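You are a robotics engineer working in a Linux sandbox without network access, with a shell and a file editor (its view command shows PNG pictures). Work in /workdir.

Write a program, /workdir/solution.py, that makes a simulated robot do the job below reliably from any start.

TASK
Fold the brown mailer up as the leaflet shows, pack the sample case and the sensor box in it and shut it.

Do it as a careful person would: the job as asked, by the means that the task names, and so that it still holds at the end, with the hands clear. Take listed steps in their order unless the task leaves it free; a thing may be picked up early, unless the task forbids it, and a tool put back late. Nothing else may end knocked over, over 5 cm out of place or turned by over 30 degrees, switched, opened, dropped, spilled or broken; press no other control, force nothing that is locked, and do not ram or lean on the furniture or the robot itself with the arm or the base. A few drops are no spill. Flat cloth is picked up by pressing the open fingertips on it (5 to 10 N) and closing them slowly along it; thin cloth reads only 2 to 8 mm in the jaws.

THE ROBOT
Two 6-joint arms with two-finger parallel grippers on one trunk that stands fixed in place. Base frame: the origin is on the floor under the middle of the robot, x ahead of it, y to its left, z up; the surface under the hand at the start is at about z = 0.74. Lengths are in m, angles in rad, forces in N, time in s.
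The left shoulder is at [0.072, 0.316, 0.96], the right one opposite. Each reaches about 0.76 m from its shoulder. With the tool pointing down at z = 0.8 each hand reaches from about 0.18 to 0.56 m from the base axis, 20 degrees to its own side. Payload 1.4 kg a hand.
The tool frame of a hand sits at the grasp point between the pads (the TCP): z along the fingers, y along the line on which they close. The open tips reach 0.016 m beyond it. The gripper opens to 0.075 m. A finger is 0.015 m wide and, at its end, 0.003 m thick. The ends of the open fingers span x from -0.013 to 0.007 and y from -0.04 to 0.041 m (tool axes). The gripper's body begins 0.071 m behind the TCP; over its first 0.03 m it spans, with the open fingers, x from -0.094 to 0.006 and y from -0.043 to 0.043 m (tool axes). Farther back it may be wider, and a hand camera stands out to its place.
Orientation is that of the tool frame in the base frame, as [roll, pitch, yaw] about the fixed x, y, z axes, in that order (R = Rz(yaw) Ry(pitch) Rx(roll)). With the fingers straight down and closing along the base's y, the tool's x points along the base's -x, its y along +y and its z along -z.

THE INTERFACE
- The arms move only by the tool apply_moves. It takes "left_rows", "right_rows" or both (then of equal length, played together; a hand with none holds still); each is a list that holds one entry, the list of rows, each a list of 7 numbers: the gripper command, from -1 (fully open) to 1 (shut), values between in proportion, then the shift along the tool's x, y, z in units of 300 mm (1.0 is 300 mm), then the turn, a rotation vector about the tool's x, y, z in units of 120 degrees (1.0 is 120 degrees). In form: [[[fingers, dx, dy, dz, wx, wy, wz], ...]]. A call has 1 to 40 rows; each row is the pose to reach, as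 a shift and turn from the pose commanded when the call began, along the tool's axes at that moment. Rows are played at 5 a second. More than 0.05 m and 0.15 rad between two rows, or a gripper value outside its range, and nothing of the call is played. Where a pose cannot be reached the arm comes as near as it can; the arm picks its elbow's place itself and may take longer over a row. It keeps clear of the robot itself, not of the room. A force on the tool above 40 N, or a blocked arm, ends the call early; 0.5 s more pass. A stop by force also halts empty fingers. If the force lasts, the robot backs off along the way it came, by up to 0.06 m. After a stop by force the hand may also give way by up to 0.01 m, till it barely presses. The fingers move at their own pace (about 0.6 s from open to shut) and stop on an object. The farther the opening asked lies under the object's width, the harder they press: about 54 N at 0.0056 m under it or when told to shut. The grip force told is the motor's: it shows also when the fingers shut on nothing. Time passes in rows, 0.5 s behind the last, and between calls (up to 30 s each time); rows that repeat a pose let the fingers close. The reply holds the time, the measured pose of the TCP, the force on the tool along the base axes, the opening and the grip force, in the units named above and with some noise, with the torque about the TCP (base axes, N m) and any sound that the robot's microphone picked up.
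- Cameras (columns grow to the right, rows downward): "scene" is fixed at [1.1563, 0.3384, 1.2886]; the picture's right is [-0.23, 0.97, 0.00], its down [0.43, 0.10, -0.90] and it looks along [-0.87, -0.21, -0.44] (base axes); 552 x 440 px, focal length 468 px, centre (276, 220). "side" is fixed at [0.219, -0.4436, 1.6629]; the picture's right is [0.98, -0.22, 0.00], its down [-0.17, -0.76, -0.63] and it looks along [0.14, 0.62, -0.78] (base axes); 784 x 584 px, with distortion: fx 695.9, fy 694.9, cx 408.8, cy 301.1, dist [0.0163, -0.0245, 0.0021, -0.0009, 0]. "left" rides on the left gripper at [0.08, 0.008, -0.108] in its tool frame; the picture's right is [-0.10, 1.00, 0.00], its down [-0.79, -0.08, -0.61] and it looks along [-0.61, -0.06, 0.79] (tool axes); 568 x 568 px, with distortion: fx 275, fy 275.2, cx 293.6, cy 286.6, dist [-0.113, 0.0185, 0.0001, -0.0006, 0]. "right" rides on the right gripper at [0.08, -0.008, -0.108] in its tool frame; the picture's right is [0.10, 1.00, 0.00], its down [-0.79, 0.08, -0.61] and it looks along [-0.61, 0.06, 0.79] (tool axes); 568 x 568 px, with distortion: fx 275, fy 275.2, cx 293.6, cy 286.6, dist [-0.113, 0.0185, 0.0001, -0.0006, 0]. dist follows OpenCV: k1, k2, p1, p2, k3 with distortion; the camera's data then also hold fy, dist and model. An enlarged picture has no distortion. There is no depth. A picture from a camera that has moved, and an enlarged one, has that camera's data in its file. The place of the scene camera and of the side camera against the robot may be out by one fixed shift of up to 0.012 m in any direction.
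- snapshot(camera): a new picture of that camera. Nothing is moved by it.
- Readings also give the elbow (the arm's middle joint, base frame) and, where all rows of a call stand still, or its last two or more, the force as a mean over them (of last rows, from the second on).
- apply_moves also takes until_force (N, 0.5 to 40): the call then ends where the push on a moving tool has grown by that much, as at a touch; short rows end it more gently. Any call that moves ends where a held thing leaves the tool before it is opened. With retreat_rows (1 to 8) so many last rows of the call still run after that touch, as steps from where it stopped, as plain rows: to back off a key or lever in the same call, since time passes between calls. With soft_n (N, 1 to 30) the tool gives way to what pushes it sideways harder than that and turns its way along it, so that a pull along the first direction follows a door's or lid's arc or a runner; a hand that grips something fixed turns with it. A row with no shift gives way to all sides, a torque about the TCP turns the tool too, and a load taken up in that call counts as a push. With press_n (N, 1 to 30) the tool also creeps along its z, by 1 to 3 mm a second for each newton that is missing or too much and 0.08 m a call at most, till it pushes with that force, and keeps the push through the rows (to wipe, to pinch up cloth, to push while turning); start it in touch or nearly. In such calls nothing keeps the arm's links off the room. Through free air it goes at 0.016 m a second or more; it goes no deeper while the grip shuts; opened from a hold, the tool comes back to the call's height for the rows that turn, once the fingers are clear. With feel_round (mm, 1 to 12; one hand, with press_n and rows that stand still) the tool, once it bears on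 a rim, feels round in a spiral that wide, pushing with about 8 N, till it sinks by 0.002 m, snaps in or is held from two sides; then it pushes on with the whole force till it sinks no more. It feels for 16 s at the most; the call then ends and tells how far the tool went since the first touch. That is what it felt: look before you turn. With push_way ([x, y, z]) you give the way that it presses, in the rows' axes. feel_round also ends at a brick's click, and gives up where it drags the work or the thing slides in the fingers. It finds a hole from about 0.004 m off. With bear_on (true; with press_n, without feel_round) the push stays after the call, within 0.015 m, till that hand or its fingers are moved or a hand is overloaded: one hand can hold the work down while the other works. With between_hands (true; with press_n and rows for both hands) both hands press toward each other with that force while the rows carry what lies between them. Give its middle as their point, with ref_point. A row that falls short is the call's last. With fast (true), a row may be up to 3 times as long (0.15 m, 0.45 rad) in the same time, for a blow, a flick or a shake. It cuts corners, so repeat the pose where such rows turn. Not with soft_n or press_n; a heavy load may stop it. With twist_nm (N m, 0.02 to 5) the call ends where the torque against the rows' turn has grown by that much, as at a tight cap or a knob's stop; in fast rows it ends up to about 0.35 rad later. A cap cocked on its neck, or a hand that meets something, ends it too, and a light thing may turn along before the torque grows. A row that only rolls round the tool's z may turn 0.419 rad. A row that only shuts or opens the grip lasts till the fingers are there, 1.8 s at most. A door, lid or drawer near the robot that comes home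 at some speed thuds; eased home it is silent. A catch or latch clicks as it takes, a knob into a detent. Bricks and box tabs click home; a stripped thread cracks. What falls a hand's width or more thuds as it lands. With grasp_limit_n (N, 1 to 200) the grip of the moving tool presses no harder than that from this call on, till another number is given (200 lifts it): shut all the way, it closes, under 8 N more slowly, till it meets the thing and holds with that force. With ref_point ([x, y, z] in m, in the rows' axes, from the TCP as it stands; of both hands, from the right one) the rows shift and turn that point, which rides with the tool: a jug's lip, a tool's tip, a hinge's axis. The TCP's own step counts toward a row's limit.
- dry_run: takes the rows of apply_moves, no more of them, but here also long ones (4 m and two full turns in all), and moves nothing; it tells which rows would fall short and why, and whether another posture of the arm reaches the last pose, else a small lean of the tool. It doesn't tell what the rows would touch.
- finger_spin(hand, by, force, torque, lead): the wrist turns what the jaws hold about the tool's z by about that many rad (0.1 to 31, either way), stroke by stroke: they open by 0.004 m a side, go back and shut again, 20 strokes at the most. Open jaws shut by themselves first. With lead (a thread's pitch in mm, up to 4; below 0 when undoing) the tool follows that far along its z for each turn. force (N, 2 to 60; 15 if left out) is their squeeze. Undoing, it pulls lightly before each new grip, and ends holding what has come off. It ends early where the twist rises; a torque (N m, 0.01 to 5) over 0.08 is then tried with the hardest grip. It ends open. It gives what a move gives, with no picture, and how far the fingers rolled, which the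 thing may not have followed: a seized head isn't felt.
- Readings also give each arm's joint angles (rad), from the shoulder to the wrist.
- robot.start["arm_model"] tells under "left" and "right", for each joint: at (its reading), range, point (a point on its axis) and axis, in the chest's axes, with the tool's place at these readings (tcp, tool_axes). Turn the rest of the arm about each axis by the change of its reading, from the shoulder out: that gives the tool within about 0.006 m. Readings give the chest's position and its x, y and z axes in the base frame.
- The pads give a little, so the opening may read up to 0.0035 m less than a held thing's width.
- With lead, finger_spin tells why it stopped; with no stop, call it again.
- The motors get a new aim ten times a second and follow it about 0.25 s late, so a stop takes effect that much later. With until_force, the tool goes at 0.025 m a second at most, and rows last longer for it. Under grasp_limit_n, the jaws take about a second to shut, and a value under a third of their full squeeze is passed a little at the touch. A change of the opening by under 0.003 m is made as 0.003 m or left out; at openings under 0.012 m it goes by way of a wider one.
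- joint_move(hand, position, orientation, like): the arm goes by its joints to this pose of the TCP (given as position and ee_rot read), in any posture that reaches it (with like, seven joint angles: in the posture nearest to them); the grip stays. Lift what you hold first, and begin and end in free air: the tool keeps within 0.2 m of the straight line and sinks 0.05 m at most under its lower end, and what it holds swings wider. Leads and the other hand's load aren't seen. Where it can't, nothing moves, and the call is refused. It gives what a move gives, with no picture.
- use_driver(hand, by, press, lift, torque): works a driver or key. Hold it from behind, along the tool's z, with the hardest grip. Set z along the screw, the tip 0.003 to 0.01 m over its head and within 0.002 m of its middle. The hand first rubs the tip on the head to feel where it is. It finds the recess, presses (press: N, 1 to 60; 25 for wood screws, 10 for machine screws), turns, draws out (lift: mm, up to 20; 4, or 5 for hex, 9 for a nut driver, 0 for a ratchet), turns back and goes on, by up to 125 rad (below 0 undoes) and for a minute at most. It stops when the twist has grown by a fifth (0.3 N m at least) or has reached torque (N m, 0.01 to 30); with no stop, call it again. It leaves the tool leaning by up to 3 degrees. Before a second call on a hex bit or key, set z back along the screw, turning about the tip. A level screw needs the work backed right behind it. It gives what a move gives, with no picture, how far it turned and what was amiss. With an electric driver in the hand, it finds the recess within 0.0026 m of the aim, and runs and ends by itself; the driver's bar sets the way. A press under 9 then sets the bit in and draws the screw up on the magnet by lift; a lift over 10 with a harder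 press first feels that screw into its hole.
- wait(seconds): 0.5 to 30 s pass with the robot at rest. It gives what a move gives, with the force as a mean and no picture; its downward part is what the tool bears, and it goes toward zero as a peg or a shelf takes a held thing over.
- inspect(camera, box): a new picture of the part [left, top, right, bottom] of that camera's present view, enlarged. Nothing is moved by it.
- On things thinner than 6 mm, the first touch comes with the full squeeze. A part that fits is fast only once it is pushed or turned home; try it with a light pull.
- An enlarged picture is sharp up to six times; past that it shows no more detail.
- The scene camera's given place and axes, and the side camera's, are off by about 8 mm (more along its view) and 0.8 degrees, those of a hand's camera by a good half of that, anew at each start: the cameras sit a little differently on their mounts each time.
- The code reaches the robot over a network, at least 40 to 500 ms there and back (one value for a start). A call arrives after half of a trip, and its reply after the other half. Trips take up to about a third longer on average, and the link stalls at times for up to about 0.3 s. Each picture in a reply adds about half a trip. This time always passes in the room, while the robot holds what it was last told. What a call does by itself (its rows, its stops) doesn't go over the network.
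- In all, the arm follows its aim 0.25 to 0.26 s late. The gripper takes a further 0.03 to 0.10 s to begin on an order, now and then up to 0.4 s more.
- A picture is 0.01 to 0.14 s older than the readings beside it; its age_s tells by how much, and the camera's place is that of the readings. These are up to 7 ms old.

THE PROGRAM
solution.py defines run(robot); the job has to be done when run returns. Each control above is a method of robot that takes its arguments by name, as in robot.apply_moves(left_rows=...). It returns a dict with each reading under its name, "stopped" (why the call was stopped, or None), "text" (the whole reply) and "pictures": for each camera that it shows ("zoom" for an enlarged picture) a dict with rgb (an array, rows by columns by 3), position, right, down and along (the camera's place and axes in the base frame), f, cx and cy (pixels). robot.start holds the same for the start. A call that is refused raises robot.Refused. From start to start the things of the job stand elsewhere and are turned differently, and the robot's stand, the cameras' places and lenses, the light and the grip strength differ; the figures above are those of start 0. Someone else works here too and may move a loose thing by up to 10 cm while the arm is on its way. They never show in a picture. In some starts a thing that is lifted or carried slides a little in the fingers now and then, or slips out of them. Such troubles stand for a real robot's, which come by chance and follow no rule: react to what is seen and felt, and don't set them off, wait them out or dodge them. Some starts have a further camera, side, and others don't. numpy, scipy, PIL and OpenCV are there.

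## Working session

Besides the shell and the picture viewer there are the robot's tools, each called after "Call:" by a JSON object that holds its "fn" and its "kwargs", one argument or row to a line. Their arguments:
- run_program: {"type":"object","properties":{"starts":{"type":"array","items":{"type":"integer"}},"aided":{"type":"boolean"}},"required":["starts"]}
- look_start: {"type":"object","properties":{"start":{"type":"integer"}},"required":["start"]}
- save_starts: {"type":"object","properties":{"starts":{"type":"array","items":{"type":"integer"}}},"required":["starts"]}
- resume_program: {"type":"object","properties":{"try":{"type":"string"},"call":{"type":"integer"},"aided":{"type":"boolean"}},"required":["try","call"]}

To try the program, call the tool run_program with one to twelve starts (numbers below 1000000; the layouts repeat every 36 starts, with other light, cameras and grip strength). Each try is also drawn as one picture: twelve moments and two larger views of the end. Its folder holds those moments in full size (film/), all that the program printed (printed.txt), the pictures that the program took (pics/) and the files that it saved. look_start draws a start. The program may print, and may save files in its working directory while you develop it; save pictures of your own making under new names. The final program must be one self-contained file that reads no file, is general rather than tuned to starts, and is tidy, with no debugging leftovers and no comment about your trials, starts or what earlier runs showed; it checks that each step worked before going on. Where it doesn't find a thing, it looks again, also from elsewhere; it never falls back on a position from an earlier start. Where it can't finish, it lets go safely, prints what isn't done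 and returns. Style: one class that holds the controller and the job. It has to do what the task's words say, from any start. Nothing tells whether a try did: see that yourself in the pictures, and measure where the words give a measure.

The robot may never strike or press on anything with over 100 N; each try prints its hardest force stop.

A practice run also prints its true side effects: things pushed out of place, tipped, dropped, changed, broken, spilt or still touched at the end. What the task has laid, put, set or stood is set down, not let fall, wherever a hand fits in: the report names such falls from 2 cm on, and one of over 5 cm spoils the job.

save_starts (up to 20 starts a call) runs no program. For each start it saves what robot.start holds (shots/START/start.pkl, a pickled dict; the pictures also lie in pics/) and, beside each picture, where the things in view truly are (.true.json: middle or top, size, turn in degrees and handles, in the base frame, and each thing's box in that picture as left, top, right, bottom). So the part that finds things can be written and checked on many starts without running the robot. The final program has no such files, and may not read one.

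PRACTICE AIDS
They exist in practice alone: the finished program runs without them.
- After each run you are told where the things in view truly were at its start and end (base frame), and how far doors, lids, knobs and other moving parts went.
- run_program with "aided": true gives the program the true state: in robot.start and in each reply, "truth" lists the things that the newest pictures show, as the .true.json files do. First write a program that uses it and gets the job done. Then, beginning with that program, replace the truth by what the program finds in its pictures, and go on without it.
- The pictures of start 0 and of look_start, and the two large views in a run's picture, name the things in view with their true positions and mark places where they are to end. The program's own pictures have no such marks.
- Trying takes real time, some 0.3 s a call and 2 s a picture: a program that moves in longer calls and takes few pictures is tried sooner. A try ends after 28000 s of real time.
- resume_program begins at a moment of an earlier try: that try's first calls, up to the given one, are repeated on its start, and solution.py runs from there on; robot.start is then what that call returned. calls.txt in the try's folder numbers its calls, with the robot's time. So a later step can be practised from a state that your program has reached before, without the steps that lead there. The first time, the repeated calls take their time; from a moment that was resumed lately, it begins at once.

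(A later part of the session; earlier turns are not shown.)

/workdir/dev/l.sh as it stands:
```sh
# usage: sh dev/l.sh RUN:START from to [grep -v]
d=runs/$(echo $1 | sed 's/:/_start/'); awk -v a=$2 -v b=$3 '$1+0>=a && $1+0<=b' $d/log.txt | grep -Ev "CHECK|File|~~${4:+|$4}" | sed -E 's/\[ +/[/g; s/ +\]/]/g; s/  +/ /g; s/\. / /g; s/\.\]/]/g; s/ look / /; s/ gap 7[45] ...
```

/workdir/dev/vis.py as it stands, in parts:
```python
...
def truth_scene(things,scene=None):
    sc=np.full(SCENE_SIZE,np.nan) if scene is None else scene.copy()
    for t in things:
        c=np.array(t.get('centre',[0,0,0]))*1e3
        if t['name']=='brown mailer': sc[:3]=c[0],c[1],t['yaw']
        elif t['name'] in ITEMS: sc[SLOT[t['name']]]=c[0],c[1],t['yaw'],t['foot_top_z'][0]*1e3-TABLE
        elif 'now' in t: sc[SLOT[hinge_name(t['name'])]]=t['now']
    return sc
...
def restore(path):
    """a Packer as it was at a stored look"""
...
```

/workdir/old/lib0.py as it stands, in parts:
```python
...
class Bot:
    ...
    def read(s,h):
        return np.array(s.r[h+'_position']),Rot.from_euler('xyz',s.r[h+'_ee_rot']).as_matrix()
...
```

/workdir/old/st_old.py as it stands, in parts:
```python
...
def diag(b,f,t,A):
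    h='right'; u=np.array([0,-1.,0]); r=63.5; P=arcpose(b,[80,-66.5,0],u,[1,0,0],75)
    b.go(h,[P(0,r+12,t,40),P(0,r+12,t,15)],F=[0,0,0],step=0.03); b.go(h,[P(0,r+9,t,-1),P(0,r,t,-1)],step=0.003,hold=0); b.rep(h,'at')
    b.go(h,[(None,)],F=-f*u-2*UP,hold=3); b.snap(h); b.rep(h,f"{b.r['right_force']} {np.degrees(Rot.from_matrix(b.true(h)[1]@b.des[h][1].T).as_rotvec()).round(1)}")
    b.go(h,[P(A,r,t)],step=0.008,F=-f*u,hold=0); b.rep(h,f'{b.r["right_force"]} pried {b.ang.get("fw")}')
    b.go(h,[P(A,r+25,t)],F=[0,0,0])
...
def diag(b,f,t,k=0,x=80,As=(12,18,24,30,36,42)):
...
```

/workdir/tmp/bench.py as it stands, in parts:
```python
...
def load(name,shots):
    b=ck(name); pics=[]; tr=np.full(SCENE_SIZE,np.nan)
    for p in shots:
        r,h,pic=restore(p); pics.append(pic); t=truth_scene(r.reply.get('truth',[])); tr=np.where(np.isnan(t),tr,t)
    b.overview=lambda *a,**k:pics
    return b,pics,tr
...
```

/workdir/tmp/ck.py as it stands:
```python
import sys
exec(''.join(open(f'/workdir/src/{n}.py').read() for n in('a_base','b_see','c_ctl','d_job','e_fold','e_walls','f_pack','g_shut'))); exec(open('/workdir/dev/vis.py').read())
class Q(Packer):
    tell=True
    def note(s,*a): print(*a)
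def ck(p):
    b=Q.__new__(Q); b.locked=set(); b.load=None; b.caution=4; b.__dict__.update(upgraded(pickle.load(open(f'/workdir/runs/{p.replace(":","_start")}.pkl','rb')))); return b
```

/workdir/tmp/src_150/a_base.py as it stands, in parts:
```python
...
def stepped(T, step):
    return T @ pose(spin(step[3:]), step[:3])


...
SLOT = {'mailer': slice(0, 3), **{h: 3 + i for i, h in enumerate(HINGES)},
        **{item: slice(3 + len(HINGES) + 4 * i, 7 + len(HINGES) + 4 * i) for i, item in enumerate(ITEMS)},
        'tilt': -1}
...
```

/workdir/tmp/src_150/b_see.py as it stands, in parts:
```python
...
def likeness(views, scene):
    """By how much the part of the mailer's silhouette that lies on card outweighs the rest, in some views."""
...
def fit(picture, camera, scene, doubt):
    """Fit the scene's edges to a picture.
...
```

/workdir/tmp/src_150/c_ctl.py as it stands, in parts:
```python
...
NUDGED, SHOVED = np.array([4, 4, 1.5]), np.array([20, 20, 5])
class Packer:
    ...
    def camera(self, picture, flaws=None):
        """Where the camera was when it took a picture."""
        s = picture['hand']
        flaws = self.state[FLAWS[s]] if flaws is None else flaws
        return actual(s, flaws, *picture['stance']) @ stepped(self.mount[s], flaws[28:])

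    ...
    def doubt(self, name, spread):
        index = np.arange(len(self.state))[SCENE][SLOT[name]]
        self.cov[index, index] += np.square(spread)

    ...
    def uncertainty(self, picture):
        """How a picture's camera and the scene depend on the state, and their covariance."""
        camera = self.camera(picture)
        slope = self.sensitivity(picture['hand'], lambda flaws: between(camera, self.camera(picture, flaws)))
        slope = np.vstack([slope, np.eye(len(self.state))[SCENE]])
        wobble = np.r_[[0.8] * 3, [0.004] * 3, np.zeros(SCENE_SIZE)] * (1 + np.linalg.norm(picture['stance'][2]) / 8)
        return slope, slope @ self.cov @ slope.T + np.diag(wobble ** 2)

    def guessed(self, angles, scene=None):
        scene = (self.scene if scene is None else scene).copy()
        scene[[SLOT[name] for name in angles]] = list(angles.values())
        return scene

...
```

```bash
cd /workdir; cat src/f_pack.py src/g_shut.py src/z_end.py
```

```text
    # ------------------------------------------------------------ packing

    def place_tray(self, x):
        """If the folded mailer has been shifted, take it between the two hands and slide it back."""
        def beside(s, off):
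            return self.at((s * (111 + off), -15, 22), lean(camera, s * tilt), 0)

        for _ in range(4):
            if self.lies_at(x, 4):
                return
            poses = self.toward(x, 8)
            for count, tilt, camera in itertools.product((8, 5, 3), (30, 15, 45), (-Y, Y)):
                ways = {s: [beside(s, 35), *self.along([beside(s, 0), beside(s, 35)], 2 * [poses[count - 1]])]
                        for s in SIDES}
                if self.spare(ways) > 12:
                    break
            else:
                raise RuntimeError('the mailer is out of reach')
            self.approach({s: self.shifted(beside(s, 35), 30 * Z) for s in SIDES})
            self.move({s: [beside(s, 30)] for s in SIDES}, hold=0)
            self.move({s: [beside(s, 0)] for s in SIDES}, {s: -4 * s * X for s in SIDES}, step=5, late=True, hold=2)
            before = self.box
            self.haul({s: [beside(s, 0)] * count for s in SIDES}, poses[:count], step=8)
            self.peek(RIGHT,'slid')
            self.move({s: [beside(s, 35)] for s in SIDES}, dict.fromkeys(SIDES, NO_PUSH))
            self.move({s: [self.by(s, back=50)] for s in SIDES}, hold=0)
            for item in ITEMS:
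                T = np.linalg.inv(before) @ planar(*self.value(item))
                if (abs(T[:2, 3]) < (108, 66)).all():
                    self.believe(item, (*flat(self.box @ T), CARD), (5, 5, 4, 0.01))
            for s in SIDES:
                self.retire(s)
                self.sight(s)
        raise RuntimeError('the mailer does not come into place')

    def spans(self, item):
        """The least and the greatest x and y of an item in the mailer's frame."""
        corners = footprint(item, np.linalg.inv(self.box) @ planar(*self.value(item)))
        return corners.min(0), corners.max(0)

    def put(self, item, x, y, spread):
        """Take an item to lie square on the mailer's floor, its middle at x, y."""
        self.believe(item, (*flat(self.box @ planar(x, y, 0)), CARD), (*spread, 0.01))

    def inside(self, item):
        low, high = self.spans(item)
        return (low > (-103, -68)).all() and (high < (103, 68)).all()

    def check_tray(self, s):
        """Look into the mailer from above, and find again any item that should be there and isn't seen."""
        items = [item for item in ITEMS if self.inside(item)]
        self.travel(s, self.at((25 * s, -35, 105), lean(s * X, 5 * s, -18), OPEN))
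        self.doubt('mailer', NUDGED / 2)
        for item in items:
            self.doubt(item, (3, 3, 3, 0))
        seen = self.sight(s)
        for item in items:
            if (seen[item] or 0) < 0.5:
                self.find_item(item)

    def lay(self, item, front, tilt, middle):
        """Lay an item in the mailer with its front edge first, the hand leaning clear of the lid."""
        self.pick(item, upright=True)
        self.lift(30)
        s, _, hold = self.load
        if hold[2, 2] > -0.999:
            return self.park()
        turned = planar(0, ITEMS[item][1] / 2, 0 if s * hold[0, 0] > 0 else 180) @ hold
        x = np.clip(middle + (item == 'sensor box') * 6 * s - turned[0, 3], -14, 14)

        def tilted(z, ahead=0, aside=0):
            return self.box @ pose(about(X, tilt), (x + aside * s, front - ahead, CARD + z)) @ turned

        self.carry(*self.swing(s, self.aim(s), tilted(30, front + 45, 250)))
        self.carry(tilted(88, front + 45, 225), tilted(88, front + 30), tilted(60, 6), tilted(24))
        self.settle(s, (1, 1, 0))
        self.carry(tilted(1), step=4, push=-Z)
        self.rep(s,'down')
        self.unload(ITEMS[item][1] + 6)
        self.put(item, x, front + ITEMS[item][1] / 2, (4, 4, 3))
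        self.go(s, self.by(s, (0, -8, 46)), self.by(s, (0, -25, 100)), step=10, hold=0)
        self.check_tray(s)

    def nudge(self, s, item, back):
        """Push an item in the mailer toward the front wall, till its far edge is at y = back."""
        (left, _), (right, now) = self.spans(item)

        def behind(y, z):
            return self.at((np.clip((left + right) / 2, -25, 25), y, z), lean(s * X, 8 * s, -18), 0)

        self.go(s, behind(now - 10, 90), behind(now + 5, 50), behind(now + 13, 25), step=15)
        self.settle(s, (1, 1, 0))
        self.go(s, behind(now + 13, 11), behind(back + 7, 11), step=4, hold=2)
        self.settle(s, (0, 1, 0))
        self.rep(s,'nudged')
        self.put(item, (left + right) / 2, back - ITEMS[item][1] / 2, (3, 5, 4))
        self.go(s, behind(back + 12, 40), behind(back - 10, 100), hold=0)
        self.check_tray(s)

    def draw_back(self, item):
        """Drag an item in the mailer away from the front wall, with the shut fingertips pressed on its top."""
        (left, front), (right, back) = self.spans(item)

        def above(y, z):
            return self.at(((left + right) / 2, (front + back) / 2 + y, CARD + ITEMS[item][2] + z), lean(-X, 0, -12), 0)

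        self.retire(RIGHT)
        self.travel(LEFT, above(-20, 90))
        self.go(LEFT, above(0, 40), above(5, 14), step=15)
        self.settle(LEFT, (1, 1, 0))
        self.go(LEFT, above(5, 4), step=4, push=-3 * Z, hold=2)
        self.go(LEFT, above(20, 4), step=3, push=(0, 1.5, -3), hold=2)
        self.rep(LEFT,'drawn')
        self.put(item, (left + right) / 2, (front + back) / 2 + 10, (3, 7, 4))
        self.go(LEFT, above(15, 40), above(-10, 90), push=NO_PUSH, hold=0)
        self.doubt('mailer', NUDGED)
        self.check_tray(LEFT)

    def stow(self, item, front, tilt, middle=0, back=68):
        for _ in range(6):
            if not self.inside(item):
                self.lay(item, front, tilt, middle)
            elif self.spans(item)[1][1] > back + 6:
                self.nudge(LEFT, item, back)
            else:
                self.note(item,*self.spans(item))
                return
        raise RuntimeError(f'the {item} does not come to lie in its place')

    def pack(self):
        """The sample case goes in front and the sensor box behind it, both clear of where the flaps will go."""
        self.place_tray(self.tray_x + 5)
        if not self.inside('sensor box') or not self.inside('sample case'):
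            self.retire(RIGHT)
            self.stow('sample case', -25, 10, back=3)
            self.retire(LEFT)
            self.stow('sensor box', 15.5, 20, np.mean(self.spans('sample case'), 0)[0])
        for _ in range(3):
            self.note('case',*self.spans('sample case'))
            if self.spans('sample case')[0][1] < -53:
                self.draw_back('sample case')
        if not all(map(self.inside, ITEMS)):
            raise RuntimeError('the things are not both in the mailer')

    # ------------------------------------------------------------ the lid

    def crease_flap(self):
        """Pinch the flap and bend it forward."""
        def pinch(angle, gap=0, back=0):
            angles = {**TRAY, 'lid': self.value('lid'), 'flap': angle}
            return self.pinching('flap', angles, (45, 299), (-0.5, -0.87), (1, 0), gap, back)

        for item in ITEMS:
            self.forget(item)
        start = self.value('flap')
        self.retire(LEFT)
        self.face(RIGHT, pinch(start, 56, 50))
        self.take(RIGHT, pinch(start, 56), pinch(start))
        self.go(RIGHT, *[self.shifted(pinch(start + (84 - start) * k), 25 * k * Y) for k in np.arange(1, 9) / 8],
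                push=-4 * Z, step=8)
        self.peek(RIGHT,'top')
        bent = self.lag(RIGHT)[2] < 15
        self.state[SCENE][:3] = flat(self.box @ pose(p=15 * Y))
        self.doubt('mailer', NUDGED * 2)
        self.release(RIGHT, pinch(46), 40, 50)
        self.expect({'flap': 44 * bent}, 5)
        self.doubt('lid', 4)
        self.sight(RIGHT, {}, {'flap': 20}, {'flap': 0})
        if self.value('flap') < 30:
            raise RuntimeError('the flap does not stay bent')

    def by_wing(self, s, angle, lid, gap=0, back=0):
        """The waypoint for a hand that pinches a wing from its tip, its camera toward the lid's hinge."""
        way = np.array([-s, -1]) * polar(37 + max(0, lid - 31))
        angles = {**TRAY, 'lid': lid, ('wing', s): angle}
        return self.pinching(('wing', s), angles, (144 * s, 215.4), way, (0, -1), gap, back)

    def fold_wings(self):
        """Pinch both wings, fold them forward and lower the lid till they are between the side walls."""
        def now(gap=0, back=0):
            return {s: self.by_wing(s, self.value(('wing', s)), self.value('lid'), gap, back) for s in SIDES}

        self.approach(now(50, 45))
        self.doubt('mailer', NUDGED / 2)
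        for s in SIDES:
            self.sight(s)
        self.move({s: [waypoint] for s, waypoint in now(50).items()}, step=12, hold=0)
        self.move({s: [waypoint] for s, waypoint in now().items()}, hold=4)
        for s in SIDES:
            self.rep(s,'pinch')
            self.check_pinch(s)
        stops = {s: np.linspace((self.value(('wing', s)), self.value('lid')), (94, 0), 10)[1:] for s in SIDES}
        self.haul({s: [self.by_wing(s, *stop) for stop in stops[s]] for s in SIDES}, self.toward(self.lid_x, 9), step=8)
        self.peek(RIGHT,'folded')
        self.move({s: [self.by_wing(s, 94, lid) for lid in range(7, 36, 7)] for s in SIDES},
                  dict.fromkeys(SIDES, -2 * Z), step=6)
        self.peek(RIGHT,'lowered')
        self.go(RIGHT, self.by_wing(RIGHT, 91, 35, 14), hold=4, push=NO_PUSH)
        self.go(RIGHT, self.by_wing(RIGHT, 89, 32, 14, 36))
        self.expect({'lid': 31, **dict.fromkeys(WINGS, 90)}, 4)
        self.doubt('flap', 4)

    def on_flap(self, lid, flap, radius, tilt, off=0, x=-10, gap=0):
        """The waypoint with the right hand's nearer fingertip on the outside of the flap."""
        T, R = folded('flap', {**TRAY, 'lid': lid, 'flap': flap}), lean(X, 32, -tilt)
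        return self.at(carried(T, (x, 261.3 + radius, -off)), R, gap, TIP + 4 * X - np.sign(R[1, 1]) * gap / 2 * Y)

    def on_lid(self, lid, radius, tilt, x, gap):
        """The waypoint with the right hand's farther fingertip on the outside of the lid."""
        T, R = folded('lid', {**TRAY, 'lid': lid}), lean(X, 32, -tilt)
        return self.at(carried(T, (x, 131.4 + radius, 0)), R, gap, TIP + 4 * X + np.sign(R[1, 1]) * (gap / 2 + 2) * Y)

    def sight_lid(self):
        """Look along the lid from its right end, where the fingers hide too much of the flap to tell its angle."""
        flap = self.value('flap')
        self.sight(RIGHT)
        self.believe('flap', flap, 2)

    def lower_lid(self):
        """The right hand takes the lid over from the left and bends it down so far that it keeps the wings in."""
        def finger(lid, off=0):
            return self.on_flap(lid, flap + 5, 15, 10, off)

        flap = self.value('flap')
        self.go(RIGHT, self.by(RIGHT, (50, 0, 70), 0))
        self.travel(RIGHT, self.shifted(finger(self.value('lid'), 35), 75 * X))
        self.sight_lid()
        lid = self.value('lid')
        self.go(RIGHT, finger(lid, 25), finger(lid, 10), hold=0)
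        self.go(RIGHT, finger(lid + 1), step=4, push=-4 * Z, hold=2)
        self.peek(RIGHT,'on')
        self.go(LEFT, self.by_wing(LEFT, 92, lid, 16), hold=4, push=NO_PUSH)
        self.go(LEFT, self.by_wing(LEFT, 90, lid - 3, 16, 36), hold=0)
        self.go(LEFT, self.by(LEFT, (-70, 0, 15)))
        self.go(RIGHT, *map(finger, np.linspace(lid, 62, 6)[1:]), step=6, push=-2 * Z)
        self.peek(RIGHT,'down')
        self.go(RIGHT, self.by(RIGHT, 50 * Z), self.by(RIGHT, (75, 0, 60)), push=NO_PUSH)
        self.expect({'lid': 38, 'flap': np.clip(flap, 46, 75)}, 4)
        self.doubt('mailer', NUDGED)
        self.sight_lid()

    def back_up(self):
        """Stand the left hand's fingers on the table against the back wall, so that the box cannot slide away."""
        R = lean(TOWARD_ROBOT, -40)
        self.travel(LEFT, self.at((-180, 0, 120), R, 0))
        self.go(LEFT, self.at((-145, 95, 45), R, 0), self.at((-48, 92, 15), R, 0), step=14, hold=0)
        self.go(LEFT, self.at((-48, 82, 6), R, 0), self.at((-48, 73, 5), R, 0), step=4)
        self.settle(LEFT, (0, 1, 0))
        self.press(LEFT, -14 * Z)
        self.rep(LEFT,'backed')
        self.doubt('mailer', NUDGED)

    def tuck(self):
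        """Straddle the flap's crease; one finger bends the flap in behind the front wall, the other lowers the lid."""
        def finger(lid, flap, radius=42, off=0):
            tilt = np.degrees(np.arcsin((radius * polar(flap)[1] + 3) / 54)) + lid - 90
            return self.on_flap(lid, flap, radius, max(8, tilt), off, -58, 52)

        self.back_up()
        self.sight_lid()
        lid, flap = self.value('lid'), self.value('flap')
        radius = np.interp(lid + flap, (88, 105), (42, 34))
        self.travel(RIGHT, finger(lid, flap, radius, 25))
        self.go(RIGHT, finger(lid, flap, radius, 3), step=8)
        self.rep(RIGHT,'on')
        bend = [finger(lid + share * max(52 - lid, 0), angle)
                for share, angle in ((0.3, 70), (0.45, 95), (0.7, 118), (1, 124)) if angle > min(flap + 5, 90)]
        self.go(RIGHT, *bend[:-2], push=(0, 2.5, -1), step=4, hold=0)
        self.peek(RIGHT,'half')
        self.go(RIGHT, *bend[-2:], push=(0, 3.5, -2), step=4, hold=2)
        self.peek(RIGHT,'full')
        self.settle(RIGHT, (0, 1, 1))
        self.peek(RIGHT,'bent')
        if np.linalg.norm(self.lag(RIGHT)[1:]) > 12:
            raise RuntimeError('the flap does not bend in')
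        self.go(RIGHT, finger(60, 124), finger(67, 121), finger(73, 118, 38), push=(0, 2.5, -5), step=4, hold=2)
        self.settle(RIGHT, (0, 1, 1))
        self.peek(RIGHT,'in')
        self.go(RIGHT, self.on_lid(74, 78, 10, -58, 64), self.on_lid(78, 80, 0, -58, OPEN), push=-4 * Z, step=5)
        self.go(RIGHT, self.on_lid(90, 80, 0, -58, OPEN), push=-12 * Z, step=4, hold=3)
        self.peek(RIGHT,'pressed')
        self.lid_down = self.lag(RIGHT)[2] < 1
        self.ease_off(RIGHT)
        self.ease_off(LEFT, 5)
        self.go(LEFT, self.by(LEFT, (-20, 20, 10)), self.by(LEFT, (-90, 30, 60)))
        self.expect({'lid': 90, 'flap': 90}, 3)

    def press_lid(self):
        """Press home a lid whose flap is in."""
        lid = self.value('lid')
        self.travel(RIGHT, self.shifted(self.on_lid(lid, 105, 0, 0, 0), 30 * Z))
        self.go(RIGHT, *[self.on_lid(angle, 105, 0, 0, 0) for angle in (lid, 90)],
                push=-16 * Z, late=True, step=5, hold=4)
        self.peek(RIGHT,'pressed')
        self.lid_down = self.lag(RIGHT)[2] < 2
        self.ease_off(RIGHT)
        self.expect({'lid': 90, 'flap': 90}, 3)

    def shut(self):
        """Fold the wings and the flap, tuck them in, and see that the lid stays down."""
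        if self.value('lid') < 65 or self.value('flap') < 80:
            self.place_tray(self.tray_x + 15 if min(map(self.value, WINGS)) < 75 else self.lid_x - 5)
            if self.value('flap') < 30:
                self.crease_flap()
            if min(map(self.value, WINGS)) < 75:
                self.fold_wings()
                self.lower_lid()
            self.tuck()
        else:
            self.press_lid()
        for s in SIDES:
            self.retire(s)
        self.doubt('mailer', NUDGED)
        for s in SIDES:
            self.sight(s, {}, {'lid': 80, 'flap': 92}, {'lid': 70, 'flap': 35}, {'lid': 50, 'flap': 55})
        if not self.lid_down or self.value('lid') < 86 or self.value('flap') < 80:
            raise RuntimeError('the lid is not shut')

    # ------------------------------------------------------------ the job

    def work(self):
        steps = [('find the things', self.survey, 1), ('clear the things out of the way', self.clear_away, 4),
                 ('crease the blank', self.crease_blank, 6), ('fold the mailer up', self.fold_tray, 4),
                 ('pack the things', self.pack, 5), ('shut the lid', self.shut, 4)]
        try:
            while steps:
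                self.attempt(*steps[0])
                del steps[0]
            print('The mailer is folded, packed and shut.')
        except (RuntimeError, self.robot.Refused) as mishap:
            print(f'Stopped: {mishap}. Still to do:', ', '.join(what for what, *_ in steps) + '.')
            with contextlib.suppress(RuntimeError, self.robot.Refused):
                self.let_go()

def run(robot):
    Packer(robot).work()
```

```bash
cd /workdir; cat tmp/v.py; echo ------; cat tmp/bench.py; echo ------; cat dev/harness.py; echo -----; cat dev/vis.py; ls runs | tail -20; df -h . | tail -1
```

```text
import sys
exec(''.join(open(f'/workdir/src/{n}.py').read() for n in('a_base','b_see','c_ctl'))); exec(open('/workdir/dev/vis.py').read())
ims=[]
for n in sys.argv[2:]:
    b,h,p=restore(glob.glob(f'/workdir/runs/{sys.argv[1].replace(":","_start") if ":" in sys.argv[1] else sys.argv[1]+"_*"}/looks/{int(n):04d}.pkl')[0]); b.state=b.d.get('after',b.state)
    ims.append(overlay(p,b.camera(p),b.scene))
sheet(ims,min(len(ims),2 if len(ims)==4 else 3),int(os.environ.get('PW',568)))
------
"""offline benchmark of find_mailer; usage: python3 tmp/bench.py PART NPARTS [regex]"""
import os; os.environ['OMP_NUM_THREADS']=os.environ['OPENBLAS_NUM_THREADS']='1'
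exec(open('/workdir/tmp/ck.py').read()); cv2.setNumThreads(1)
def short(n): return n[:5] if isinstance(n,str) else 'rl'[n[1]<0]+''.join(w[0] for w in n[0].split())
def cases():
    out=[]
    for f in sorted(glob.glob('/workdir/runs/1[2-9][0-9]_start*/mishap*.pkl')):
        d=os.path.dirname(f); n=int(re.search(r'mishap(\d+)',f)[1])
        shots=[p for p in sorted(glob.glob(d+'/looks/*.pkl')) if n<int(p[-8:-4])<n+32][:8]
        if len(shots)==8 and int(shots[-1][-8:-4])-int(shots[0][-8:-4])<=17: out.append((f[14:-4].replace('_start',':'),shots))
    return out
def load(name,shots):
    b=ck(name); pics=[]; tr=np.full(SCENE_SIZE,np.nan)
    for p in shots:
        r,h,pic=restore(p); pics.append(pic); t=truth_scene(r.reply.get('truth',[])); tr=np.where(np.isnan(t),tr,t)
    b.overview=lambda *a,**k:pics
    return b,pics,tr
def errors(b,tr):
    sc=b.scene; e=sc[:3]-tr[:3]; e[2]=wrapped(e[2])
    return ([f'box{e}'] if np.abs(e/(8,8,3)).max()>1 else [])+[f'{short(n)}={sc[SLOT[n]]:.0f}!{tr[SLOT[n]]:.0f}' for n in HINGES if abs(sc[SLOT[n]]-tr[SLOT[n]])>12]
if __name__=='__main__':
    k,m=int(sys.argv[1]),int(sys.argv[2])
    for name,shots in [c for c in cases() if re.search(sys.argv[3] if len(sys.argv)>3 else '',c[0])][k::m]:
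        try: b,pics,tr=load(name,shots)
        except Exception as e: continue
        if not hasattr(b,'table') or np.isnan(tr[0]): continue
        t=time.process_time()
        try: b.find_mailer(); err=errors(b,tr)
        except RuntimeError: err=['LOST']
        print(name,'%.0fs'%(time.process_time()-t),'tilt%.0f'%b.value('tilt') if b.value('tilt')>1 else '',*err,flush=True)
------

# ================= development harness (not part of the final program)
import pickle,os,time,traceback,json
np.set_printoptions(precision=1,suppress=True,linewidth=200)
def hinge_name(n):
    n=n.replace('brown mailer ',''); s=1 if n.startswith('right') else -1
    for k,v in (('tuck flap','flap'),('wing',('wing',s)),('lid','lid'),('front ear',('front ear',s)),('back ear',('back ear',s)),('outer',('outer',s)),('top',('ridge',s)),('inner',('inner',s)),('front wall','front'),('back wall','back')):
        if k in n: return v
def short(n): return n[:5] if isinstance(n,str) else 'rl'[n[1]<0]+''.join(w[0] for w in n[0].split())
def truth_scene(things,scene=None):
    sc=np.full(SCENE_SIZE,np.nan) if scene is None else scene.copy()
    for t in things:
        c=np.array(t.get('centre',[0,0,0]))*1e3
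        if t['name']=='brown mailer': sc[:3]=c[0],c[1],t['yaw']
        elif t['name'] in ITEMS: sc[SLOT[t['name']]]=c[0],c[1],t['yaw'],t['foot_top_z'][0]*1e3-TABLE
        elif 'now' in t: sc[SLOT[hinge_name(t['name'])]]=t['now']
    return sc
class Spy:
    def __init__(s,robot,dev): s.robot=robot; s.dev=dev; s.start=robot.start; s.Refused=robot.Refused
    def __getattr__(s,name):
        def call(**k):
            d=s.dev; d.n+=1; r=getattr(s.robot,name)(**k)
            for l in r['text'].split('\n'):
                if l.startswith(('stopped','heard','left hand','right hand')): d.note('   >',l[:200])
            d.truth=r.get('truth',[])
            return r
        return call
class Dev(Packer):
    def __init__(s,robot):
        s.log=open('log.txt','a'); s.n=0; s.told={}; s.bias=None; s.tell=True
        s.robot=Spy(robot,s)
        if not FROM: Packer.__init__(s,s.robot)
    def note(s,*a): print(s.n,*[round(float(x),2) if isinstance(x,(float,np.floating)) else x for x in a],file=s.log,flush=True)
    def save(s,name):
        d={k:v for k,v in s.__dict__.items() if k not in('robot','log','views','skip')}; d['reply']={k:v for k,v in s.reply.items() if k!='pictures'}
        pickle.dump(d,open(f'{name}.pkl','wb')); s.note('CHECKPOINT',name,'t',s.reply['clock'],'real %.0f'%(time.time()-T0),'cpu %.0f'%time.process_time())
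    def shoot(s,h):
        p=Packer.shoot(s,h); p['dev']=d=dict(h=h,n=s.n,reply=dict({k:v for k,v in s.reply.items() if k!='pictures'},truth=s.truth),pic={k:v for k,v in p.items() if k not in('light','tint','card','clear','votes','rgb','white','red','blue','green','hand','stance')},jpg=cv2.imencode('.png',p['rgb'])[1],**{k:pickle.loads(pickle.dumps(getattr(s,k))) for k in('state','cov','sent','push','grey','motors','gap','heading','mount')})
        os.makedirs('looks',exist_ok=True); pickle.dump(d,open(f'looks/{s.n:04d}.pkl','wb')); return p
    def look(s,h,*g,picture=None,**k):
        picture=picture or s.shoot(h); c0=s.camera(picture); b0=s.box; d=picture['dev']; d.update(state=s.state.copy(),cov=s.cov.copy(),guesses=g,kw=k); s.shot=d['reply']
        seen=Packer.look(s,h,*g,picture=picture,**k); d.update(after=s.state.copy()); pickle.dump(d,open(f'looks/{d["n"]:04d}.pkl','wb'))
        tr=truth_scene(s.shot.get('truth',[])); sc=s.scene; txt=[]
        tip=lambda c,b:carried(np.linalg.inv(b)@c@np.linalg.inv(s.mount[h]),TIP)
        txt.append(f'd{tip(s.camera(picture),s.box)-tip(c0,b0)} box{sc[:3]}')
        if np.isfinite(tr[0]):
            e=sc[:3]-tr[:3]; e[2]=wrapped(e[2]); txt.append(f'e{e}')
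        for n in HINGES:
            i=SLOT[n]; bad=abs(sc[i]-tr[i])>3
            if bad or abs(sc[i]-s.told.get(n,0))>2.5: txt.append(f'{short(n)}={sc[i]:.0f}'+(f'!{tr[i]:.0f}' if bad else '')+(f'({seen[n]:.1f})' if seen[n] is not None else '(-)')); s.told[n]=sc[i]
        if abs(sc[-1])>1: txt.append('TILT%.0f'%sc[-1])
        for n in ITEMS:
            i=SLOT[n]
            if sc[i][0]>0 and seen[n] is not None and (np.linalg.norm(sc[i]-s.told.get(n,0))>1.5):
                e=(sc[i]-tr[i])[:3]; e[2]=wrapped(e[2],180); txt.append(f'{short(n)}{sc[i][:3]}({seen[n]:.1f})'+(f'e{e}' if np.isfinite(e[0]) else '')); s.told[n]=sc[i].copy()
        s.note('look',NAME[h][0],'%.2f'%seen['mailer'],*txt); return seen
    def play(s,rows,options):
        n=len(rows[min(rows)]); worst={}
        for k in range(n):
            A={h:balls(h,inverse(h,rows[h][k][0] if h in rows else s.sent[h]),rows[h][k][1] if h in rows else s.gap[h]) for h in SIDES}
            worst['arms']=min(worst.get('arms',99),from_arm(A[1],A[-1])+4)
            for h in rows: worst['body']=min(worst.get('body',99),from_body(h,A[h])); worst['limit']=min(worst.get('limit',99),1000*leeway(inverse(h,rows[h][k][0]))+1)
        bad={k:round(v) for k,v in worst.items() if v<10}
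        if bad: s.note('TIGHT',[NAME[h] for h in rows],bad)
        stack=[f.name for f in traceback.extract_stack()]
        due=False
        for stage in set(stack)&set(INJECT or ()):
            INJECT[stage]-=1; due=INJECT[stage]==0
        if due:
            s.note('INJECTED',[f for f in stack[stack.index('work'):] if f not in('f','attempt','go','move','play','work')] if 'work' in stack else stack[-6:])
            Packer.play(s,{h:way[:max(1,len(way)//2)] for h,way in rows.items()},options)
            Packer.play(s,{h:[(s.read_pose(h),s.gap[h])]*2 for h in SIDES},{})
            s.adrift=set(); raise RuntimeError('injected')
        try: Packer.play(s,rows,options)
        except RuntimeError:
            for h in rows: s.note('STOP of',n,NAME[h][0],'last',np.degrees(inverse(h,rows[h][-1][0])),'read',np.degrees(s.read_joints(h)),'off',between(s.read_pose(h),rows[h][-1][0])[:3])
            raise
    def route(s,h,goal,gap):
        r=Packer.route(s,h,goal,gap)
        if r[1]>5: s.note('ROUTE lacks',NAME[h],r[1])
        return r
    def aim_anew(s,h): s.note('ANEW',NAME[h],s.lag(h)); Packer.aim_anew(s,h)
    def find_fingertips(s,h,p):
        k=Packer.find_fingertips(s,h,p); s.note('tips',k,s.state[FLAWS[h]][28:31]); return k
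    def peek(s,h,tag=''):
        FROM and s.robot.snapshot(camera=NAME[h]); s.rep(h,tag)
    def rep(s,h,tag=''):
        e=s.box[:3,:3].T@(carried(s.tool(h),TIP)-carried(s.aim(h),TIP)); tr=truth_scene(s.truth)
        s.note(tag,NAME[h][0],'err',e,'gap %.1f'%s.read_gap(h),*([f'box{tr[:3]}'] if np.abs(tr[:3]-s.told.get('box',0)).max()>1.5 and not s.told.update(box=tr[:3]) else []),*[f'{short(n)}:{tr[SLOT[n]]:.0f}' for n in HINGES if abs(tr[SLOT[n]]-s.told.get(n,0))>3])
def _wrap(name):
    def f(s,*a,**k):
        if name in s.skip: return
        s.note('==',name,*a); r=getattr(Packer,name)(s,*a,**k); s.save(f'{name}{s.n}'); return r
    setattr(Dev,name,f)
for _n in 'survey clear_away crease crease_blank stand_walls latch fold_tray pack crease_flap fold_wings lower_lid tuck'.split(): _wrap(_n)
def _mishap(s,e): s.note('MISHAP',e,[f.name for f in traceback.extract_tb(e.__traceback__)][1:]); s.save(f'mishap{s.n}')
Dev.mishap=_mishap; Dev.skip=(); Dev.faults=0; RNG=np.random.default_rng(); INJECT=None
def upgraded(d):
    if 'joints' in d: d['motors']=d.pop('joints')
    if len(d['state'])<SCENE.stop: d['state']=np.r_[d['state'],0]; d['cov']=np.pad(d['cov'],(0,1)); d['cov'][-1,-1]=1e-4
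    return d
def _rest(s,k): s.skip='survey clear_away crease_blank fold_tray pack'.split()[:k]; s.work()
Dev.go_on=_rest
T0=time.time()
def run(robot):
    cv2.setNumThreads(1)
    b=Dev(robot)
    if FROM: b.trim={s:np.zeros(3) for s in SIDES}; b.locked=set(); b.lid_down=False; b.load=None; b.caution=4; b.__dict__.update(upgraded(pickle.load(open('/workdir/runs/'+FROM+'.pkl','rb'))))
    try:
        for st in STAGES:
            b.note('==',st); eval('b.'+st); b.save(''.join(c for c in st if c.isalnum() or c in '-_')[:40])
    except Exception:
        b.note(traceback.format_exc()[-900:]); print(traceback.format_exc()[-300:])
-----
import json,glob,pickle,time,sys,os
os.environ.setdefault('OMP_NUM_THREADS','1')
from PIL import Image
np.set_printoptions(precision=2,suppress=True,linewidth=200)
def loadpic(path):
    c=json.load(open(path[:-4]+'.json')); c['rgb']=np.array(Image.open(path).convert('RGB')); return c
def campose(c): return pose(np.array([c['right'],c['down'],c['along']]).T,np.array(c['position'])*1e3-[0,0,TABLE])
def overlay(pic,cam,scene,k=1,col=None):
    im=pic['rgb'].copy(); im[pic['clear']<0.5]=im[pic['clear']<0.5]//2+np.array([0,0,60],'u1'); im=cv2.resize(im,None,fx=k,fy=k,interpolation=cv2.INTER_CUBIC)
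    e,uv,n,w,bare=visible(pic,cam,scene)
    for p,b in zip(uv,bare): cv2.circle(im,tuple(np.rint(((p+.5)*k-.5)*16).astype(int)),int(14*max(1,k*0.7)),(0,255,0) if b else (0,80,255),-1,cv2.LINE_AA,4)
    return im
def sheet(ims,cols,w=None,out='tmp/a.png'):
    if w: ims=[cv2.resize(i,(w,w*i.shape[0]//i.shape[1]),interpolation=cv2.INTER_AREA) for i in ims]
    ims=list(ims)+[ims[0]*0]*(-len(ims)%cols); Image.fromarray(np.vstack([np.hstack(ims[i:i+cols]) for i in range(0,len(ims),cols)])).save(out)
def hinge_name(n):
    n=n.replace('brown mailer ',''); s=1 if n.startswith('right') else -1
    for k,v in (('tuck flap','flap'),('wing',('wing',s)),('lid','lid'),('front ear',('front ear',s)),('back ear',('back ear',s)),('outer',('outer',s)),('top',('ridge',s)),('inner',('inner',s)),('front wall','front'),('back wall','back')):
        if k in n: return v
def truth_scene(things,scene=None):
    sc=np.full(SCENE_SIZE,np.nan) if scene is None else scene.copy()
    for t in things:
        c=np.array(t.get('centre',[0,0,0]))*1e3
        if t['name']=='brown mailer': sc[:3]=c[0],c[1],t['yaw']
        elif t['name'] in ITEMS: sc[SLOT[t['name']]]=c[0],c[1],t['yaw'],t['foot_top_z'][0]*1e3-TABLE
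        elif 'now' in t: sc[SLOT[hinge_name(t['name'])]]=t['now']
    return sc
def upgraded(d):
    if 'joints' in d: d['motors']=d.pop('joints')
    if len(d['state'])<SCENE.stop: d['state']=np.r_[d['state'],0]; d['cov']=np.pad(d['cov'],(0,1)); d['cov'][-1,-1]=1e-4
    return d
def restore(path):
    """a Packer as it was at a stored look"""
    d=upgraded(pickle.load(open(path,'rb'))); b=Packer.__new__(Packer)
    for k in('state','cov','sent','push','grey','motors','gap','heading','mount'): setattr(b,k,d[k])
    b.trim={s:np.zeros(3) for s in SIDES}; b.reply=d['reply']; h=d['h']; rgb=cv2.imdecode(d['jpg'],1)
    class R:
        def snapshot(camera): return {'pictures':{camera:dict(d['pic'],rgb=rgb)}}
    b.robot=R; b.d=d; return b,h,b.shoot(h)
142_start212
143_start207
144_start207
145_start207
146_start207
147_start204
148_start184
149_start184
150_start1068
150_start217
150_start219
150_start220
150_start224
150_start226
150_start239
150_start240
150_start241
150_start243
150_start248
150_start250
/dev/vda        252G   16G   66G  20% /
```

```bash
cd /workdir; cat > tmp/hyp.py <<'Q'
"""for stored looks with several guesses: each hypothesis' edge score, silhouette score, and error"""
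import os,sys; os.environ['OMP_NUM_THREADS']=os.environ['OPENBLAS_NUM_THREADS']='1'
exec(''.join(open(f'/workdir/src/{n}.py').read() for n in('a_base','b_see','c_ctl'))); exec(open('/workdir/dev/vis.py').read()); cv2.setNumThreads(1)
k,m=int(sys.argv[1]),int(sys.argv[2]); out=[]; t0=time.time()
for d in sorted(glob.glob('/workdir/runs/1[2-5][0-9]_start*'),reverse=True)[k::m]:
    if time.time()-t0>520: break
    for f in sorted(glob.glob(d+'/looks/*.pkl')):
        r=pickle.load(open(f,'rb'))
        if len(r.get('guesses',()))<2: continue
        tr=truth_scene(r['reply'].get('truth',[])); names=sorted({n for g in r['guesses'] for n in g},key=str); idx=[SLOT[n] for n in names]
        if np.isnan(tr[idx]).any(): continue
        b,h,p=restore(f); cam,(slope,doubt)=b.camera(p),b.uncertainty(p); rows=[]
        for g in r['guesses']:
            for moved in (False,True):
                sc,w=b.guessed(g),doubt.copy(); w[6:9,6:9]+=moved*np.diag(np.square(SHOVED))
                score,ch,left,shown,q=fit(p,cam,sc,w); score-=moved*(4+0.1*abs(score))
                rows.append((score,likeness([(p,stepped(cam,ch[:6]))],sc+ch[6:]),abs((sc+ch[6:]-tr)[idx]).max()))
        out.append((f[14:],names,np.array(rows)))
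pickle.dump(out,open(f'/workdir/tmp/hyp{k}.pkl','wb')); print(len(out))
Q
(python3 tmp/hyp.py 0 2 & python3 tmp/hyp.py 1 2; wait)
cat > tmp/hyp2.py <<'Q'
import pickle,numpy as np
np.set_printoptions(precision=1,suppress=True,linewidth=200)
A=[x for k in (0,1) for x in pickle.load(open(f'/workdir/tmp/hyp{k}.pkl','rb'))]
for w in (0,0.25,0.5,1,2):
    e=np.array([r[(r[:,0]+w*r[:,1]).argmax(),2] for _,_,r in A]); print(w,len(e),(e>8).sum(),(e>15).sum(),(e>30).sum())
for f,n,r in A:
    e=[r[(r[:,0]+w*r[:,1]).argmax(),2] for w in (0,0.5,1)]
    if max(e)>12: print(f,n[0],np.array(e),'best possible %.0f'%r[:,2].min())
Q
python3 tmp/hyp2.py
```

```text
397
411
0 808 12 2 2
0.25 808 11 1 1
0.5 808 11 1 1
1 808 11 1 1
2 808 11 1 1
142_start203/looks/0519.pkl ('inner', 1) [41.5 41.5 41.5] best possible 42
142_start203/looks/0555.pkl ('outer', -1) [13.6 13.6 13.6] best possible 11
137_start1104/looks/0104.pkl ('front ear', 1) [62.7  2.9  2.9] best possible 3
```

```bash
cd /workdir; cat > tmp/hyp3.py <<'Q'
import os,sys
exec(''.join(open(f'/workdir/src/{n}.py').read() for n in('a_base','b_see','c_ctl'))); exec(open('/workdir/dev/vis.py').read())
f='/workdir/runs/150_start1068/looks/0181.pkl'
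r=pickle.load(open(f,'rb')); print(r.get('guesses'))
tr=truth_scene(r['reply'].get('truth',[])); names=sorted({n for g in r['guesses'] for n in g},key=str); idx=[SLOT[n] for n in names]; print(tr[idx])
b,h,p=restore(f); cam,(slope,doubt)=b.camera(p),b.uncertainty(p)
for g in r['guesses']:
    for moved in (False,True):
        sc,w=b.guessed(g),doubt.copy(); w[6:9,6:9]+=moved*np.diag(np.square(SHOVED))
        score,ch,left,shown,q=fit(p,cam,sc,w); score-=moved*(4+0.1*abs(score))
        print(g,moved,score,likeness([(p,stepped(cam,ch[:6]))],sc+ch[6:]),(sc+ch[6:])[idx])
Q
python3 tmp/hyp3.py; sh dev/l.sh 150:1068 170 200 | cut -c1-220
```

```text
({}, {('outer', 1): 25.5}, {('outer', 1): 5})
[54.5]
{} False 5.606295213516432 305.49622 [52.45]
{} True 4.824903628824982 305.12772 [51.38]
{('outer', 1): 25.5} False -5.274206708394882 251.11964 [25.96]
{('outer', 1): 25.5} True -4.577156185139574 251.39961 [26.24]
{('outer', 1): 5} False 3.9731783235786535 236.37675 [5.45]
{('outer', 1): 5} True 3.196760435177346 236.3988 [5.22]
172 r 0.66 d[1.1 1.8 -0] box[395.2 10.3 -88.8] e[0.2 0.3 0.2]
174 ease r err [-0.8 -1.4 0.7] box[395 10 -89]
175 lift r err [-0.8 -1.5 -3.2]
176 bend r err [2 -1.9 -3.8] rr:7 ri:7
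177 pried r err [3.5 -2.1 -2.2] rr:18 ri:29
178 set r err [0.1 -5.5 -1.5] ri:10
179 swept r err [3.6 -2.2 -1.5] rfe:111 rbe:112 ro:110 rr:11 ri:20
181 r 0.53 d[-1.1 1.2 -0.1] box[393.9 9.3 -88.7] e[-1.1 -0.7 0.3] rbe=68(0.7) ro=6!54(0.1) rr=4(-) ri=11(0.0)
183 r 0.33 d[0 0 0] box[393.9 9.3 -88.7] e[-1.1 -0.7 0.3] ro=6!24(-)
183 MISHAP the mailer is not where it was ['f', 'fold_tray', 'f', 'crease', 'sight']
```

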